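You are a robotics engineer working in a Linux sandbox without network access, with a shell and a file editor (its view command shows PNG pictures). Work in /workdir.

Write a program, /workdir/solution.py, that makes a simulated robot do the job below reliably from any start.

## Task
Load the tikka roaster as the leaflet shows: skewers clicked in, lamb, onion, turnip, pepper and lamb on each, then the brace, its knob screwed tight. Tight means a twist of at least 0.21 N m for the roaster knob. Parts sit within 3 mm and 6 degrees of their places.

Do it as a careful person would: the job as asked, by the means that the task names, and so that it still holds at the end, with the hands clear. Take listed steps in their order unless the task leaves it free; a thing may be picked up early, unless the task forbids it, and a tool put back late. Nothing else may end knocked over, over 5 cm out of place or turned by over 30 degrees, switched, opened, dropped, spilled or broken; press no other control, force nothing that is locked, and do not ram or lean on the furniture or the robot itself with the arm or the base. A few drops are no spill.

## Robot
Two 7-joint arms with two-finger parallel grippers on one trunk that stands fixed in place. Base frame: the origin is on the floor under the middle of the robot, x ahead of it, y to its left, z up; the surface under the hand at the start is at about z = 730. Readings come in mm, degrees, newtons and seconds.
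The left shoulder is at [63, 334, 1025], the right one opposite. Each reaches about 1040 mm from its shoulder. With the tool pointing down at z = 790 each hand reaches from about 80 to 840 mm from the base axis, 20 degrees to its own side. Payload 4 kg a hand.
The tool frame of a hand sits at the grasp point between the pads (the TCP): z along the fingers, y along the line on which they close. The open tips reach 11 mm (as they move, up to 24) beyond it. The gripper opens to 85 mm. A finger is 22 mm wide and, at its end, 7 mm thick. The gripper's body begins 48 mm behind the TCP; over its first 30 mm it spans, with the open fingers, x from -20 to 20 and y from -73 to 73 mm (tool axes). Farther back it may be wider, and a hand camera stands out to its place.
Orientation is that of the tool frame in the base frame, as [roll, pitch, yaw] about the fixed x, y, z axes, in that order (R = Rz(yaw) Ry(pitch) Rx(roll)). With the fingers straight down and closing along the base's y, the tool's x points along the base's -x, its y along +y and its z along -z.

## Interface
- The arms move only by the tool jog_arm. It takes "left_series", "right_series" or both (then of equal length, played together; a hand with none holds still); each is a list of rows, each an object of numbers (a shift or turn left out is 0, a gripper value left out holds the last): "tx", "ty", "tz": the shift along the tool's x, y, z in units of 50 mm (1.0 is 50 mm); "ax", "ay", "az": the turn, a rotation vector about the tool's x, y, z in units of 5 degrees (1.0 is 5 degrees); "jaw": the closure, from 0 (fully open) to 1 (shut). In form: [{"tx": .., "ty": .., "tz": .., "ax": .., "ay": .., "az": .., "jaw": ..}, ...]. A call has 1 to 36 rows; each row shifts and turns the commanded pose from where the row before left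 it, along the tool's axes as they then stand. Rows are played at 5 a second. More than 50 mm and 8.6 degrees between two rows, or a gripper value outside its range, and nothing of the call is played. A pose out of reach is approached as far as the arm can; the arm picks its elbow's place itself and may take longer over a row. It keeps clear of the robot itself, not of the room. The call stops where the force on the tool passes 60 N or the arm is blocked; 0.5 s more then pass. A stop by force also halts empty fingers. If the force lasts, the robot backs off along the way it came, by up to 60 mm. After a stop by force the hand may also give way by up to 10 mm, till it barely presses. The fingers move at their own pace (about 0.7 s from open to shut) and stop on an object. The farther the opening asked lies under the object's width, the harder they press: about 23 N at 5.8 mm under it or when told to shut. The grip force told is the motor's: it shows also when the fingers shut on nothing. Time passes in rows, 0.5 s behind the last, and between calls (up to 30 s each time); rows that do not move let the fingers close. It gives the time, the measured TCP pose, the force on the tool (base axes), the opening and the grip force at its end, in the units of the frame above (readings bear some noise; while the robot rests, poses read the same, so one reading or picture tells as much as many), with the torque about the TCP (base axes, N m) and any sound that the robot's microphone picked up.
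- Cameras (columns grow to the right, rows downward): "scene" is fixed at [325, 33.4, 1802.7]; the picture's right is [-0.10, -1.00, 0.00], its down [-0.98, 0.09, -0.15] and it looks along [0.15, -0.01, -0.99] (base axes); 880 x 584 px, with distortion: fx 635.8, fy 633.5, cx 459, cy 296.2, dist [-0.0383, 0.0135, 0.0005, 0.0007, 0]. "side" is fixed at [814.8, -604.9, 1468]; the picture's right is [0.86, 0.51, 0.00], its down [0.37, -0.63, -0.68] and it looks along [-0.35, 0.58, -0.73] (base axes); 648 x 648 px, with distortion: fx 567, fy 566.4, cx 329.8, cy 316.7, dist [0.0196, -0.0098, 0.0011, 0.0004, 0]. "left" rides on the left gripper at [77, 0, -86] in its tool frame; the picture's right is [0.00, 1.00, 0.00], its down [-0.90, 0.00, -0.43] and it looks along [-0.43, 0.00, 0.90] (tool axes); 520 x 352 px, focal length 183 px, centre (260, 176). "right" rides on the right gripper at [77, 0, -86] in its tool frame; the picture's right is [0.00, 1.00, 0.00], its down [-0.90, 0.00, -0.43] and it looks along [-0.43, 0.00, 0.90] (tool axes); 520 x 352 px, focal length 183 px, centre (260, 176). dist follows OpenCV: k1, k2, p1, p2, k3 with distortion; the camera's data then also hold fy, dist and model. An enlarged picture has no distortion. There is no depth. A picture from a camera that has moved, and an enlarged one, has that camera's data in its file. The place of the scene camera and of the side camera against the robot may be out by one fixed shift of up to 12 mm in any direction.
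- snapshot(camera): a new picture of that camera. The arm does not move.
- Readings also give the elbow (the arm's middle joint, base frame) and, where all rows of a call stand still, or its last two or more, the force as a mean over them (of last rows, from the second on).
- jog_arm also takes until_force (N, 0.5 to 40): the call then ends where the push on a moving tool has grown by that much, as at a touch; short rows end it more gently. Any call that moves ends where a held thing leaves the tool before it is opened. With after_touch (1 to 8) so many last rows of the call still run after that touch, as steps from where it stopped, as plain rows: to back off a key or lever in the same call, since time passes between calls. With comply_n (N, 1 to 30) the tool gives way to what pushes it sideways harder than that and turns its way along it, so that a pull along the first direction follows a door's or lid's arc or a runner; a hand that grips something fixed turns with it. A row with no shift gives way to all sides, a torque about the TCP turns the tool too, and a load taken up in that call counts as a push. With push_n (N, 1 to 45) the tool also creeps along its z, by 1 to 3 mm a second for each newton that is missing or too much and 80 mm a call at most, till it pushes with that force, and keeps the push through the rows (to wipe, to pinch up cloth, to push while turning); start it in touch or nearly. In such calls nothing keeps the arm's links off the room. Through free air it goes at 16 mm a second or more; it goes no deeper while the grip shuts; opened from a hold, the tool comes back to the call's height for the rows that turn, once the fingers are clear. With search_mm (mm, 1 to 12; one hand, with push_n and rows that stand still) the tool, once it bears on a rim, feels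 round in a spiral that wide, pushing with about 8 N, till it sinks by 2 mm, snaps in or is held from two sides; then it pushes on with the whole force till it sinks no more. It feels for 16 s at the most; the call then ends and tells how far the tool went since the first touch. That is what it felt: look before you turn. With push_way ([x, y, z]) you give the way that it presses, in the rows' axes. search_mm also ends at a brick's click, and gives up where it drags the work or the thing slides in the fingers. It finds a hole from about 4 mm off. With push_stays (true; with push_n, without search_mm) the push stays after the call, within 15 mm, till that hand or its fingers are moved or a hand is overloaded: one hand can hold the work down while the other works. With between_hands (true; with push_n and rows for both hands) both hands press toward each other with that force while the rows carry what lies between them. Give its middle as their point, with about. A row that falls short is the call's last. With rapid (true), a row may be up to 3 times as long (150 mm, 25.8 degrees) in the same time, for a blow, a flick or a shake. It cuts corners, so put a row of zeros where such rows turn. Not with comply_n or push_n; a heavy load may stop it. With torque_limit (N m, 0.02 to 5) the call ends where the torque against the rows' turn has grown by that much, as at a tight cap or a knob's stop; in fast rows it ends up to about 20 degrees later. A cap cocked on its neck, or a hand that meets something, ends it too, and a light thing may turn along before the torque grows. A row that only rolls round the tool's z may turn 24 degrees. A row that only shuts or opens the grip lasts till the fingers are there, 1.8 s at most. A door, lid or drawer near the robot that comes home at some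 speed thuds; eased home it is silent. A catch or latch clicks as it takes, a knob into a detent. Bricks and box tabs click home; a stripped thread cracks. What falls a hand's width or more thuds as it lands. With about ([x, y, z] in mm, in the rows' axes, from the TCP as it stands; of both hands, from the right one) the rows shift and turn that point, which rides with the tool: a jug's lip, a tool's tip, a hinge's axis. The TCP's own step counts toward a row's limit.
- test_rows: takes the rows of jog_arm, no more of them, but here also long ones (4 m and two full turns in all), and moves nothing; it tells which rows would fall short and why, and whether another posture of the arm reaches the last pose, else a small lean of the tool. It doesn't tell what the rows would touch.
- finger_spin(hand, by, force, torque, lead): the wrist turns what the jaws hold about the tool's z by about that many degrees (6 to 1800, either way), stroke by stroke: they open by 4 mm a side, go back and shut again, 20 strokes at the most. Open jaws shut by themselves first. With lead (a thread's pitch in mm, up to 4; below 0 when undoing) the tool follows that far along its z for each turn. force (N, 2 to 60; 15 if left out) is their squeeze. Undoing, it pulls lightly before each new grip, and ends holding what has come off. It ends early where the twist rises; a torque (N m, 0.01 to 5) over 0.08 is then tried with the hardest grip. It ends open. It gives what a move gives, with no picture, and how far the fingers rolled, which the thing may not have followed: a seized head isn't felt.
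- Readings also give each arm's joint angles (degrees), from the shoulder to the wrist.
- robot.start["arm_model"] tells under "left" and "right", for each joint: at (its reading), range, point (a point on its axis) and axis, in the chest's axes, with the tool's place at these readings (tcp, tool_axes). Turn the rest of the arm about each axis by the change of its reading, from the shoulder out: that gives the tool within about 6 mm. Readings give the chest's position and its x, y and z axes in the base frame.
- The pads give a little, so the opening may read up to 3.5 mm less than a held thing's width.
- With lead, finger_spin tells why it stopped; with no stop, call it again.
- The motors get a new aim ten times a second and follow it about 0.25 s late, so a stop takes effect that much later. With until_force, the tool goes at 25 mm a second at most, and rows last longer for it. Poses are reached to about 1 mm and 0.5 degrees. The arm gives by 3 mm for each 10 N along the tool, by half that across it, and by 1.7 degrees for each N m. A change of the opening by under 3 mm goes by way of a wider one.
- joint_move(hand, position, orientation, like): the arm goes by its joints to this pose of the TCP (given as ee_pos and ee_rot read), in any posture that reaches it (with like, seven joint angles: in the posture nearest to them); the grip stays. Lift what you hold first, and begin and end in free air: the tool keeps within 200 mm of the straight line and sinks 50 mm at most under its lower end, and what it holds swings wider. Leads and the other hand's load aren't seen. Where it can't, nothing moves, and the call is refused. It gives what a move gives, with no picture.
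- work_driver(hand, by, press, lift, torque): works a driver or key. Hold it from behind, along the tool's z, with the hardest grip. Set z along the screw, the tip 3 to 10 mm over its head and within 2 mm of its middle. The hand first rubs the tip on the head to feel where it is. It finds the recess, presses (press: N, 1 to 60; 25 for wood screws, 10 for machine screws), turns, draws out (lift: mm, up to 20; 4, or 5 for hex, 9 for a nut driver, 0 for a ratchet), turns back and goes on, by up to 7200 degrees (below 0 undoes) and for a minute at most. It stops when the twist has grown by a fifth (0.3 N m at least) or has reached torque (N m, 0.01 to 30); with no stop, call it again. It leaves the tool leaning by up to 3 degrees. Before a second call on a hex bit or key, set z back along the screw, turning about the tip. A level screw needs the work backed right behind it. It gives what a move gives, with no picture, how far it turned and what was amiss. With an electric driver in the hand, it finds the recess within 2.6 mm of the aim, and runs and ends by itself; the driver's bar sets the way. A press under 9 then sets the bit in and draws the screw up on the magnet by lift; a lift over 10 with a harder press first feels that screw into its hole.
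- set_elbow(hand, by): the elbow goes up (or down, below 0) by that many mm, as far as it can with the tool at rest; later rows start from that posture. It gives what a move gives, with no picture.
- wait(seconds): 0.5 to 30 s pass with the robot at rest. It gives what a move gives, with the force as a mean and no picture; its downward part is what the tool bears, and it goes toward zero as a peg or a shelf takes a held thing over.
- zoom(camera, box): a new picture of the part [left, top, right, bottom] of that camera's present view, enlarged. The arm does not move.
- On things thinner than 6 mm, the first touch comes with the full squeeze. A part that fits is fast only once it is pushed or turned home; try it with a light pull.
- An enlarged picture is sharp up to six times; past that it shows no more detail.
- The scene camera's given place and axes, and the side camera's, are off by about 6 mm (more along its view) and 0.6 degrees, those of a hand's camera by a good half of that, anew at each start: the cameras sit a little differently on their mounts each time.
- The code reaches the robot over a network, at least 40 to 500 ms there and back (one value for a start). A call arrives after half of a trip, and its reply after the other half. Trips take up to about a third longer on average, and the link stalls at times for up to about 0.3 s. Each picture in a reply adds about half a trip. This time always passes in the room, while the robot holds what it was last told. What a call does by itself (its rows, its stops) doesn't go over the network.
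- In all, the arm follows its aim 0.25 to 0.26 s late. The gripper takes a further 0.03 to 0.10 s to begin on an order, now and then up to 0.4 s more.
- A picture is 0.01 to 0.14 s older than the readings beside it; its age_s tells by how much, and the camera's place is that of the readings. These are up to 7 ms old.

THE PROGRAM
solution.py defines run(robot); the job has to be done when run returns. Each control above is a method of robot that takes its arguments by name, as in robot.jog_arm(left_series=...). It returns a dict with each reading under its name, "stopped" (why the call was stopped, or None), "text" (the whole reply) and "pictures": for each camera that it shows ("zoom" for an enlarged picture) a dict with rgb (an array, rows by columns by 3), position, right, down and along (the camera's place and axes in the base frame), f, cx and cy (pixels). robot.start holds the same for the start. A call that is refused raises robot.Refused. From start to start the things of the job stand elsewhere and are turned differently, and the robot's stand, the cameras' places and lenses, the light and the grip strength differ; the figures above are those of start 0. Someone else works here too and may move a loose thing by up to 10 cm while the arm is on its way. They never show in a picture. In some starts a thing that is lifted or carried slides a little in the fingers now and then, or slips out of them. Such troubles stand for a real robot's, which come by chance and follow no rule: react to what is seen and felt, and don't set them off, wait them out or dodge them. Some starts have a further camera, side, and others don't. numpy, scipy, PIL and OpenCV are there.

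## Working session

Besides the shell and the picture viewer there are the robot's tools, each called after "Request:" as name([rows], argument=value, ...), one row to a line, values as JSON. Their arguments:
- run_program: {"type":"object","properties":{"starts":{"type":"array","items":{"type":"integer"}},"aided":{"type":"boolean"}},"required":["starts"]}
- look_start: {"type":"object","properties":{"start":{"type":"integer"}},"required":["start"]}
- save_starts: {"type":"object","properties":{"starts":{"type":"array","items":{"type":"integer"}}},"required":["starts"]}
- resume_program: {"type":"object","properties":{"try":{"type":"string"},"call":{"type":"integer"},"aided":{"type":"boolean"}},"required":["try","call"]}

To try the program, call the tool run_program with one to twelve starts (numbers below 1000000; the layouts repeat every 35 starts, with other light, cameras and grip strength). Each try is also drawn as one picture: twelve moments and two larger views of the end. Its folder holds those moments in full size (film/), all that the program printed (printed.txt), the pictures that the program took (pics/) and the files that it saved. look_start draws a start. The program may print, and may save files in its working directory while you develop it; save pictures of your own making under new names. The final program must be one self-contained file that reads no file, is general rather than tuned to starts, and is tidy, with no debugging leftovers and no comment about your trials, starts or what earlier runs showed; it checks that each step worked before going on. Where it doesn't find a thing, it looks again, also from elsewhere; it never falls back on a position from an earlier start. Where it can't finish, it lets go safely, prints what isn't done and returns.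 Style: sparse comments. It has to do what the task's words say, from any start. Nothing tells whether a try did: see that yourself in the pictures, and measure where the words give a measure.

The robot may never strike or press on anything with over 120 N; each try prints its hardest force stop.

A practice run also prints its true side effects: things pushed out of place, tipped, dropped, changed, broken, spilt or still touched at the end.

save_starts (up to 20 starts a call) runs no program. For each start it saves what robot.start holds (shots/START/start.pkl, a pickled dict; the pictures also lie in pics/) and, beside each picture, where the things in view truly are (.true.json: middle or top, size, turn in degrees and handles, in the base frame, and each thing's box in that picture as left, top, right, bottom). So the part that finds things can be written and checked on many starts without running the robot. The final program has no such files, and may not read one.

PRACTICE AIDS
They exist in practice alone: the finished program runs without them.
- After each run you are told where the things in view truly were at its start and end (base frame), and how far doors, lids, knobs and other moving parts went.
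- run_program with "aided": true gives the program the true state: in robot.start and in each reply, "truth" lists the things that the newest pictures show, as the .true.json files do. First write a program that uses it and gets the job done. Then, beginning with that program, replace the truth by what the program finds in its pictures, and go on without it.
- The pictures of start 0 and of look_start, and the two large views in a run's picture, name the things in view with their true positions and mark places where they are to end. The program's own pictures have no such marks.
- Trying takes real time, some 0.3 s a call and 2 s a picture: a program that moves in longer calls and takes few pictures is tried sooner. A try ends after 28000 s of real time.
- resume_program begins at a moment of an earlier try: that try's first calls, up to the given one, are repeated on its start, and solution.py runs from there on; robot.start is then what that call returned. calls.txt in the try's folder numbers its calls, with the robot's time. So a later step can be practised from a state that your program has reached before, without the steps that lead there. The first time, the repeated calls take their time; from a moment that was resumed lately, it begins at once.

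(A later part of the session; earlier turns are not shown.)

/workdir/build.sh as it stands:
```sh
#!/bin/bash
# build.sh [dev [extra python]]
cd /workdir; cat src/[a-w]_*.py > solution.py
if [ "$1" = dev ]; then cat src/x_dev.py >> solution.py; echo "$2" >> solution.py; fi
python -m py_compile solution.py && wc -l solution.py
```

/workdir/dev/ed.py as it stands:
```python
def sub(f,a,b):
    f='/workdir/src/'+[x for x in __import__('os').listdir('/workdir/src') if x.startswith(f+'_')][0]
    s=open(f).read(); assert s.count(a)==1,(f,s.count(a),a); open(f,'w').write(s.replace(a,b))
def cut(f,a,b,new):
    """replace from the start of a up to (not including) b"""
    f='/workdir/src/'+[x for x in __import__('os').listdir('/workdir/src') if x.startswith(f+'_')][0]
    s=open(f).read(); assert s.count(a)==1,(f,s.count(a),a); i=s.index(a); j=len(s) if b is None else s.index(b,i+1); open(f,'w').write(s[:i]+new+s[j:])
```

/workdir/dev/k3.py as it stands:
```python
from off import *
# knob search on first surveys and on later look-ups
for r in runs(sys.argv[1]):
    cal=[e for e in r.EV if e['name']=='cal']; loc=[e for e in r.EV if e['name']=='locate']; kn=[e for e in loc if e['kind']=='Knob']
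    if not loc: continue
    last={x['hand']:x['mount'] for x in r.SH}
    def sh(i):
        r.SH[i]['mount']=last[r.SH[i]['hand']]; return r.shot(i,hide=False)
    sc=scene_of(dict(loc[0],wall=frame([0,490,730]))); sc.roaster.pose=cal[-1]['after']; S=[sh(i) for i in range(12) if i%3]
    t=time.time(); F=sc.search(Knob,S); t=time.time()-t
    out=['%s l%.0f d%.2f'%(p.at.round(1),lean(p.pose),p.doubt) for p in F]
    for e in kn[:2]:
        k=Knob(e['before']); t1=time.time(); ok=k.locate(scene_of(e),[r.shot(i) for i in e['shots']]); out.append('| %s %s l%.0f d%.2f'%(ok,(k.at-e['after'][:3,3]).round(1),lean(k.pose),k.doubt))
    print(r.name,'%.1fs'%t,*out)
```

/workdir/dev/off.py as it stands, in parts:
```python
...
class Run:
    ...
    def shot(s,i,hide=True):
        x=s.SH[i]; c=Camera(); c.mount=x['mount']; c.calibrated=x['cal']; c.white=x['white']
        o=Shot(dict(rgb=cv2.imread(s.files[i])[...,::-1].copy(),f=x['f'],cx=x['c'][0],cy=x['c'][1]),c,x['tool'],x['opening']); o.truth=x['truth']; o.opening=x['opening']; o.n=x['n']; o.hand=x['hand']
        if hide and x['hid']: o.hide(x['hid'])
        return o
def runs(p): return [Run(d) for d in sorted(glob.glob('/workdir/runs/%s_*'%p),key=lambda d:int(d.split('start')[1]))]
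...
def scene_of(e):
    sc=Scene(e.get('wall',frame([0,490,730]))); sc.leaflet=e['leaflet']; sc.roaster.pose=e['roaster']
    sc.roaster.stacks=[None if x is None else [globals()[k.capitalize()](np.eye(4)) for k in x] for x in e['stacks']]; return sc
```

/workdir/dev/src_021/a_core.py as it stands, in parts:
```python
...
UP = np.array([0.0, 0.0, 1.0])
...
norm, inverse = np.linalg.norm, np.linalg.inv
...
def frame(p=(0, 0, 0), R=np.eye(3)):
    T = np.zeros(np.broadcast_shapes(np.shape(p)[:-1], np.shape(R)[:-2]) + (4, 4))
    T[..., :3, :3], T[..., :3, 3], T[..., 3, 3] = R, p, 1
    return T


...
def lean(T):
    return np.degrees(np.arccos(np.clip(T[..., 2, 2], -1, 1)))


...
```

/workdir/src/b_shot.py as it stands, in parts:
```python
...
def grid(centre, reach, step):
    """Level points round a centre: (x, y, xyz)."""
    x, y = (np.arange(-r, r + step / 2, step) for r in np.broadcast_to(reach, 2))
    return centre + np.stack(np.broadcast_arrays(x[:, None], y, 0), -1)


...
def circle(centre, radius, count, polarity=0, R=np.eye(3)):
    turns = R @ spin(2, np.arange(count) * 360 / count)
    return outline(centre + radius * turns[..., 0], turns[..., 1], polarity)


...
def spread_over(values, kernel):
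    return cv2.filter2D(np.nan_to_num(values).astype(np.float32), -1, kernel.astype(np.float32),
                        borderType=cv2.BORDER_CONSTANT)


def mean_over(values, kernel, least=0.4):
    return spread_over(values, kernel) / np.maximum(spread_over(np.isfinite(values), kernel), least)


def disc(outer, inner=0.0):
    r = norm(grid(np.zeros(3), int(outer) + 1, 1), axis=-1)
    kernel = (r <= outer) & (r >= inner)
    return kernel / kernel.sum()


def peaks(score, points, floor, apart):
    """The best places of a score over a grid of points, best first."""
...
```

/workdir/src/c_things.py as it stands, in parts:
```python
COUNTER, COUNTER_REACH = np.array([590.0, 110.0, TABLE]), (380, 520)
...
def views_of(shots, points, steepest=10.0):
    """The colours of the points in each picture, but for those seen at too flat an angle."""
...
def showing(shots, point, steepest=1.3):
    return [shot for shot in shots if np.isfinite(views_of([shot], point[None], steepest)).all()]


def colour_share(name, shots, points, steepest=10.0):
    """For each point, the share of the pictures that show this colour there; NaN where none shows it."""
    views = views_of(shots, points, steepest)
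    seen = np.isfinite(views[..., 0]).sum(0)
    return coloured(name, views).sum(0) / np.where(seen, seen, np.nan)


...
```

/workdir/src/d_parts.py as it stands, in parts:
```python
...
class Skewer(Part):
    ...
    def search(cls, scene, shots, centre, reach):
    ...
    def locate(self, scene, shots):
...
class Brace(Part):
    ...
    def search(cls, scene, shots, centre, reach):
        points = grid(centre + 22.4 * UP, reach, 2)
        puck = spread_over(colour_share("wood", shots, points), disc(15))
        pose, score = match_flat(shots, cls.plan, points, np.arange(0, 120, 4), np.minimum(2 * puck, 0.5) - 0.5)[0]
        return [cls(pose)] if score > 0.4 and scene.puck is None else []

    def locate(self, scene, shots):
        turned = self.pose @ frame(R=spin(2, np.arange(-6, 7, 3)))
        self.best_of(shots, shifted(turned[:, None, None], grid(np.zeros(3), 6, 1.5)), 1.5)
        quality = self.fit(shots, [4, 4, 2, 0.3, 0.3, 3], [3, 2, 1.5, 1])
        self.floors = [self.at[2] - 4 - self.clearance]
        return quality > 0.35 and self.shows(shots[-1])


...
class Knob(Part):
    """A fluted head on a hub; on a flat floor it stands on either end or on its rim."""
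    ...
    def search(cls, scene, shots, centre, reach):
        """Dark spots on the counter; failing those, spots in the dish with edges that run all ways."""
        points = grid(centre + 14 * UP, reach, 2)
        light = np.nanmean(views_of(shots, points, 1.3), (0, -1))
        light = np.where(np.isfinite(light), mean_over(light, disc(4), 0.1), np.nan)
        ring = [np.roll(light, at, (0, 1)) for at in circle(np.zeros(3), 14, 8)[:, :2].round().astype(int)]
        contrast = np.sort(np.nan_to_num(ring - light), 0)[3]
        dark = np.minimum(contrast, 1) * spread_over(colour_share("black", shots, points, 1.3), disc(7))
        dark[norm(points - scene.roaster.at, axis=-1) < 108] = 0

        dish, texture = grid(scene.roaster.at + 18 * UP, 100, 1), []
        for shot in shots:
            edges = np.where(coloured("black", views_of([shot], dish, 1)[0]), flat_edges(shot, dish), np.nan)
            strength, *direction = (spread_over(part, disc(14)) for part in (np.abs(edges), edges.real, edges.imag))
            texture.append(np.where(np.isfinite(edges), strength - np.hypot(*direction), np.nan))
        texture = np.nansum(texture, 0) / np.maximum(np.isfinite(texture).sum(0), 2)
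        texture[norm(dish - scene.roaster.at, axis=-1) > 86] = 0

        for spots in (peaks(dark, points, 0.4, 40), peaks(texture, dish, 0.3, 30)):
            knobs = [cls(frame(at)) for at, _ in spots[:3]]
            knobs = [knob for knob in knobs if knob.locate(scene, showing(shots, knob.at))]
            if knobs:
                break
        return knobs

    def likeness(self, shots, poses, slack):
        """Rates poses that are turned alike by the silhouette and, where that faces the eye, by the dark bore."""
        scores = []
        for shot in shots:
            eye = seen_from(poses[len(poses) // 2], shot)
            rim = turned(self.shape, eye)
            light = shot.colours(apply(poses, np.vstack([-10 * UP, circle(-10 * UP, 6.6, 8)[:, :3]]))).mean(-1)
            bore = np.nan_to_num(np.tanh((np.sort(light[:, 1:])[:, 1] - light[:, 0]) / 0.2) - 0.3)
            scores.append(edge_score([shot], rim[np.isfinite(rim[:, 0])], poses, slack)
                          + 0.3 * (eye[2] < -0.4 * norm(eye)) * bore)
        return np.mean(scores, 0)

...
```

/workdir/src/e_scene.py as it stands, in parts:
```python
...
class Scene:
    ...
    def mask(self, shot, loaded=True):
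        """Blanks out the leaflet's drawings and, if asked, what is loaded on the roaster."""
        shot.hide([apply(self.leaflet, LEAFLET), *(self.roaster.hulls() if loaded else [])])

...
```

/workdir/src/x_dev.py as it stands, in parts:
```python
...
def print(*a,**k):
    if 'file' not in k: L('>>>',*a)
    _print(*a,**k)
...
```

```bash
cd /workdir/dev && export OMP_NUM_THREADS=1 OPENBLAS_NUM_THREADS=1 && cat > k4.py <<'EOF'
from off import *
# knob candidates on first surveys: dark score, likeness by lie
for r in runs(sys.argv[1]):
    cal=[e for e in r.EV if e['name']=='cal']; loc=[e for e in r.EV if e['name']=='locate']; kn=[e for e in loc if e['kind']=='Knob']
    if not loc: continue
    last={x['hand']:x['mount'] for x in r.SH}
    def sh(i):
        r.SH[i]['mount']=last[r.SH[i]['hand']]; return r.shot(i,hide=False)
    sc=scene_of(dict(loc[0],wall=frame([0,490,730]))); sc.roaster.pose=cal[-1]['after']; shots=[sh(i) for i in range(12) if i%3]
    for s in shots: sc.mask(s)
    points = grid(COUNTER + 14 * UP, COUNTER_REACH, 2)
    light = np.nanmean(views_of(shots, points, 1.3), (0, -1))
    light = np.where(np.isfinite(light), mean_over(light, disc(4), 0.1), np.nan)
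    ring = [np.roll(light, at, (0, 1)) for at in circle(np.zeros(3), 14, 8)[:, :2].round().astype(int)]
    contrast = np.sort(np.nan_to_num(ring - light), 0)[3]
    dark = np.minimum(contrast, 1) * spread_over(colour_share("black", shots, points, 1.3), disc(7))
    dark[norm(points - sc.roaster.at, axis=-1) < 108] = 0
    out=[]
    for at,v in peaks(dark,points,0.3,40)[:4]:
        k=Knob(frame(at)); S=showing(shots,at); ok=k.locate(sc,S)
        out.append('%s v%.2f n%d %s l%.0f d%.2f |'%(at[:2].round(),v,len(S),ok,lean(k.pose),k.doubt))
    print(r.name,kn[0]['after'][:2,3].round() if kn else None,*out)
EOF
python k4.py 021 & python k4.py 019 > /tmp/o2; wait; cat /tmp/o2
```

```text
9 [688. 239.] [686. 238.] v1.00 n3 True l0 d0.24 | [ 470. -352.] v0.67 n1 True l90 d0.56 | [ 616. -326.] v0.37 n1 False l90 d0.73 |
14 [725. 141.] [724. 140.] v1.00 n2 True l0 d0.19 | [ 468. -352.] v0.47 n1 False l90 d0.62 | [ 562. -356.] v0.34 n1 False l90 d0.63 |
15 [835. 272.] [840. 272.] v1.00 n3 True l0 d0.28 | [ 470. -354.] v0.60 n1 False l90 d0.63 | [ 474. -394.] v0.51 n1 False l90 d0.55 | [ 568. -366.] v0.36 n1 False l90 d0.60 |
17 [720. 156.] [720. 154.] v1.00 n2 True l0 d0.15 | [ 468. -352.] v0.58 n1 False l90 d0.65 |
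20 [732. 119.] [732. 120.] v1.00 n2 True l0 d0.24 | [ 470. -352.] v0.56 n1 False l90 d0.65 | [ 616. -330.] v0.52 n1 False l90 d0.64 | [ 790. -392.] v0.33 n1 False l90 d0.74 |
22 [799. 406.] [792. 402.] v1.00 n1 False l90 d0.62 | [ 468. -350.] v0.59 n1 True l90 d0.56 | [ 620. -328.] v0.34 n1 False l90 d0.76 | [ 792. -392.] v0.32 n1 False l90 d0.66 |
23 [831. 411.] [828. 412.] v1.00 n1 True l90 d0.54 | [ 472. -350.] v0.47 n1 False l90 d0.64 | [854. 280.] v0.31 n3 False l0 d0.62 |
27 [716. 181.] [714. 180.] v1.00 n3 True l0 d0.21 | [ 466. -350.] v0.51 n1 True l90 d0.57 | [ 614. -330.] v0.43 n1 False l90 d0.83 | [ 790. -392.] v0.31 n1 False l90 d0.62 |
28 [749. 408.] [746. 404.] v1.00 n1 True l0 d0.22 | [ 468. -350.] v0.35 n1 False l90 d0.57 | [ 790. -392.] v0.33 n1 False l90 d0.68 |
30 [678. 227.] [678. 226.] v1.00 n3 True l0 d0.27 | [ 468. -352.] v0.66 n1 False l90 d0.60 | [ 622. -328.] v0.41 n1 False l90 d0.70 | [ 662. -330.] v0.31 n1 False l90 d0.70 |
32 [830. 282.] [832. 288.] v0.95 n3 True l0 d0.34 | [ 472. -352.] v0.30 n1 False l90 d0.66 |
33 None [730.  52.] v1.00 n2 True l0 d0.31 | [ 470. -352.] v0.59 n1 False l90 d0.66 | [ 790. -392.] v0.31 n1 False l0 d0.86 |
0 [755. 414.] [750. 414.] v1.00 n1 True l0 d0.26 | [ 468. -350.] v0.69 n1 False l90 d0.67 | [ 618. -328.] v0.65 n1 False l90 d0.64 | [ 472. -398.] v0.52 n1 False l0 d0.64 |
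2 [739. 197.] [738. 198.] v1.00 n3 True l0 d0.23 | [ 628. -274.] v0.55 n1 False l0 d0.70 | [ 468. -302.] v0.51 n1 False l90 d0.62 | [ 550. -306.] v0.47 n1 False l90 d0.71 |
4 [363. 146.] [364. 148.] v1.00 n2 True l0 d0.14 | [ 470. -350.] v0.46 n1 False l0 d0.47 | [ 614. -330.] v0.33 n1 False l90 d0.62 |
5 None [716. 154.] v1.00 n2 True l0 d0.42 | [ 614. -330.] v0.62 n1 False l90 d0.72 | [ 772. -332.] v0.58 n1 False l90 d0.75 | [ 654. -330.] v0.46 n1 False l90 d0.74 |
6 None [736. 228.] v1.00 n3 True l0 d0.30 | [ 614. -330.] v0.61 n1 False l90 d0.68 | [ 466. -348.] v0.38 n1 False l0 d0.60 | [ 654. -330.] v0.37 n1 False l90 d0.78 |
11 None [666. 414.] v1.00 n1 True l0 d0.20 | [ 468. -352.] v0.43 n1 False l90 d0.63 |
12 None [330. 162.] v0.97 n2 True l0 d0.16 | [ 614. -330.] v0.60 n1 False l90 d0.72 | [ 654. -330.] v0.43 n1 False l90 d0.79 | [ 466. -348.] v0.40 n1 False l180 d0.72 |
14 None [722. 142.] v1.00 n2 True l0 d0.21 | [ 470. -350.] v0.45 n1 False l90 d0.73 | [ 556. -354.] v0.37 n2 False l90 d0.76 |
19 [695.  -6.] [694.  -6.] v1.00 n2 True l0 d0.20 | [ 472. -350.] v0.30 n1 False l90 d0.62 |
22 None [792. 402.] v1.00 n1 True l90 d0.49 | [ 466. -352.] v0.61 n1 False l90 d0.65 | [ 618. -328.] v0.40 n1 False l90 d0.63 | [ 790. -396.] v0.31 n1 False l90 d0.84 |
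31 [716. 268.] [714. 268.] v1.00 n3 True l0 d0.32 | [ 632. -400.] v0.68 n1 True l0 d0.55 | [ 474. -374.] v0.47 n1 False l90 d0.68 | [658. 188.] v0.46 n3 False l90 d0.62 |
34 [704. 261.] [702. 262.] v1.00 n3 True l0 d0.41 | [650.  98.] v0.54 n2 False l90 d0.58 | [ 468. -302.] v0.52 n1 False l90 d0.65 | [654. 140.] v0.44 n2 False l90 d0.64 |
```

```bash
cd /workdir/dev && export OMP_NUM_THREADS=1 OPENBLAS_NUM_THREADS=1 && python - <<'EOF'
from ed import *
cut('d','''        for spots in (peaks(dark''','''    def likeness''','''        knobs = []
        for at, score in peaks(dark, points, 0.4, 40)[:3] + peaks(texture, dish, 0.3, 30)[:3]:
            knob, views = cls(frame(at)), showing(shots, at)
            if knob.locate(scene, views) and knob.doubt < (0.45 if len(views) < 2 else 0.6):
                knobs.append(knob)
            elif score > 0.8:
                knobs.append(cls(frame(at), 0.5))
            if knobs and score > 0.8:
                break
        return knobs

''')
EOF
python k3.py 021 | cut -c1-200
cat > k5.py <<'EOF'
from off import *
r=Run('021_23')
hard=[e for e in r.EV if e['name']=='hard']; print([(i,e['scene']['parts'][e['part']][0]) for i,e in enumerate(hard)])
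ag=[e for e in r.EV if e['name']=='again']
for e in ag:
    if e['kind']!='Knob': continue
    sc=scene_of(e); sc.roaster.braced=True
    t=time.time(); F=sc.search(Knob,[r.shot(i,hide=False) for i in e['shots']],e['point'],230)
    print(e['shots'],e['point'],['%s l%.0f d%.2f'%(p.at.round(1),lean(p.pose),p.doubt) for p in F],'%.1f'%(time.time()-t))
EOF
python k5.py; sed -i "s/021_23/021_28/" k5.py; python k5.py
```

```text
9 2.1s [687.7 239.4 740.4] l0 d0.24 | True [0.2 0.1 0.3] l0 d0.27 | True [ 0.6 -0.2  0.7] l0 d0.20
14 1.8s [724.7 142.2 740.4] l0 d0.19 | True [0.1 0.2 0.8] l0 d0.21 | True [-0.1  0.1  0.9] l0 d0.21
15 1.4s [834.5 272.1 739.7] l0 d0.28 | True [-0.1  0.1  0.3] l0 d0.32 | True [ 0.  -0.1  0.2] l0 d0.25
17 1.2s [720.7 155.5 739.8] l0 d0.15 | True [-0.1  0.3 -0.6] l0 d0.23 | True [-0.1  0.2 -0.7] l0 d0.22
20 1.3s [732.  119.7 739.1] l0 d0.24 | True [ 0.1 -0.  -0.2] l0 d0.22 | True [ 0.  -0.1  0. ] l0 d0.20
22 1.2s [792. 402. 744.] l0 d0.50 | True [-0.3 -0.1  0.9] l0 d0.20 | True [-0.   0.1  1. ] l0 d0.19
23 1.2s [828. 412. 744.] l0 d0.50 | True [-0.  -0.1  0.3] l0 d0.23 | True [-0.1 -0.1  0.4] l0 d0.19
27 1.4s [715.5 181.6 739.7] l0 d0.21 | True [ 0.1  0.2 -0.1] l0 d0.26 | True [0.1 0.2 0.2] l0 d0.20
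28 1.3s [749.1 407.8 739.9] l0 d0.22 | True [0.  0.1 0.5] l0 d0.21 | True [-0.1  0.   0.9] l0 d0.21
30 1.9s [677.9 226.9 740.1] l0 d0.27 | True [0.6 0.2 0.8] l0 d0.30 | True [0.4 0.2 0.8] l0 d0.24
32 2.0s [829.  282.2 739.6] l0 d0.34 | True [-0.1 -0.2  0. ] l0 d0.27 | True [ 0.3 -0.3 -0.4] l0 d0.26
33 1.8s [731.7  50.2 739.4] l0 d0.31
[(0, 'Knob'), (1, 'Knob'), (2, 'Knob'), (3, 'Knob'), (4, 'Knob'), (5, 'Knob')]
[180, 181, 182, 183] [831.45 410.88 739.78] ['[773.  456.7 740. ] l180 d0.23'] 1.4
[189, 190, 191, 192] [770.31 454.64 959.37] [] 4.3
[205, 206, 207, 208] [570.73  75.54 730.  ] ['[554.5 151.8 753.2] l130 d0.49'] 6.9
[248, 249, 250, 251] [ 470. -354.  740.] [] 6.3
[264, 265, 266, 267] [570.73  75.54 730.  ] ['[554.8 151.8 754. ] l131 d0.52'] 6.9
[320, 321, 322, 323] [570.73  75.54 730.  ] ['[554.7 152.  753.4] l129 d0.48'] 2.8
[351, 352, 353, 354] [ 474. -356.  740.] [] 5.4
[367, 368, 369, 370] [570.73  75.54 730.  ] ['[554.5 152.  753.7] l131 d0.54'] 2.6
[395, 396, 397, 398] [570.73  75.54 730.  ] ['[554.6 151.8 753.4] l130 d0.50'] 6.8
[(0, 'Knob'), (1, 'Knob'), (2, 'Knob'), (3, 'Knob'), (4, 'Knob'), (5, 'Knob'), (6, 'Knob'), (7, 'Knob'), (8, 'Knob')]
[182, 183, 184, 185] [749.32 408.37 739.09] ['[749.7 409.9 739.2] l0 d0.23'] 1.1
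[191, 192, 193, 194] [750.58 410.99 959.25] [] 4.7
[207, 208, 209, 210] [569.74  86.91 730.  ] [] 2.9
[238, 239, 240, 241] [ 788. -398.  740.] [] 2.9
[254, 255, 256, 257] [569.74  86.91 730.  ] [] 2.4
[285, 286, 287, 288] [ 788. -396.  740.] [] 3.0
[304, 305, 306, 307] [ 470. -352.  740.] [] 3.8
[320, 321, 322, 323] [569.74  86.91 730.  ] [] 3.8
```

```bash
cd /workdir && ./build.sh dev "LAYERS[:]=[]; LIMIT=900; DROPS.update(brace=1,knob=1)" && python -c "import ast;ast.parse(open('solution.py').read())"
```

```text
2249 solution.py
```

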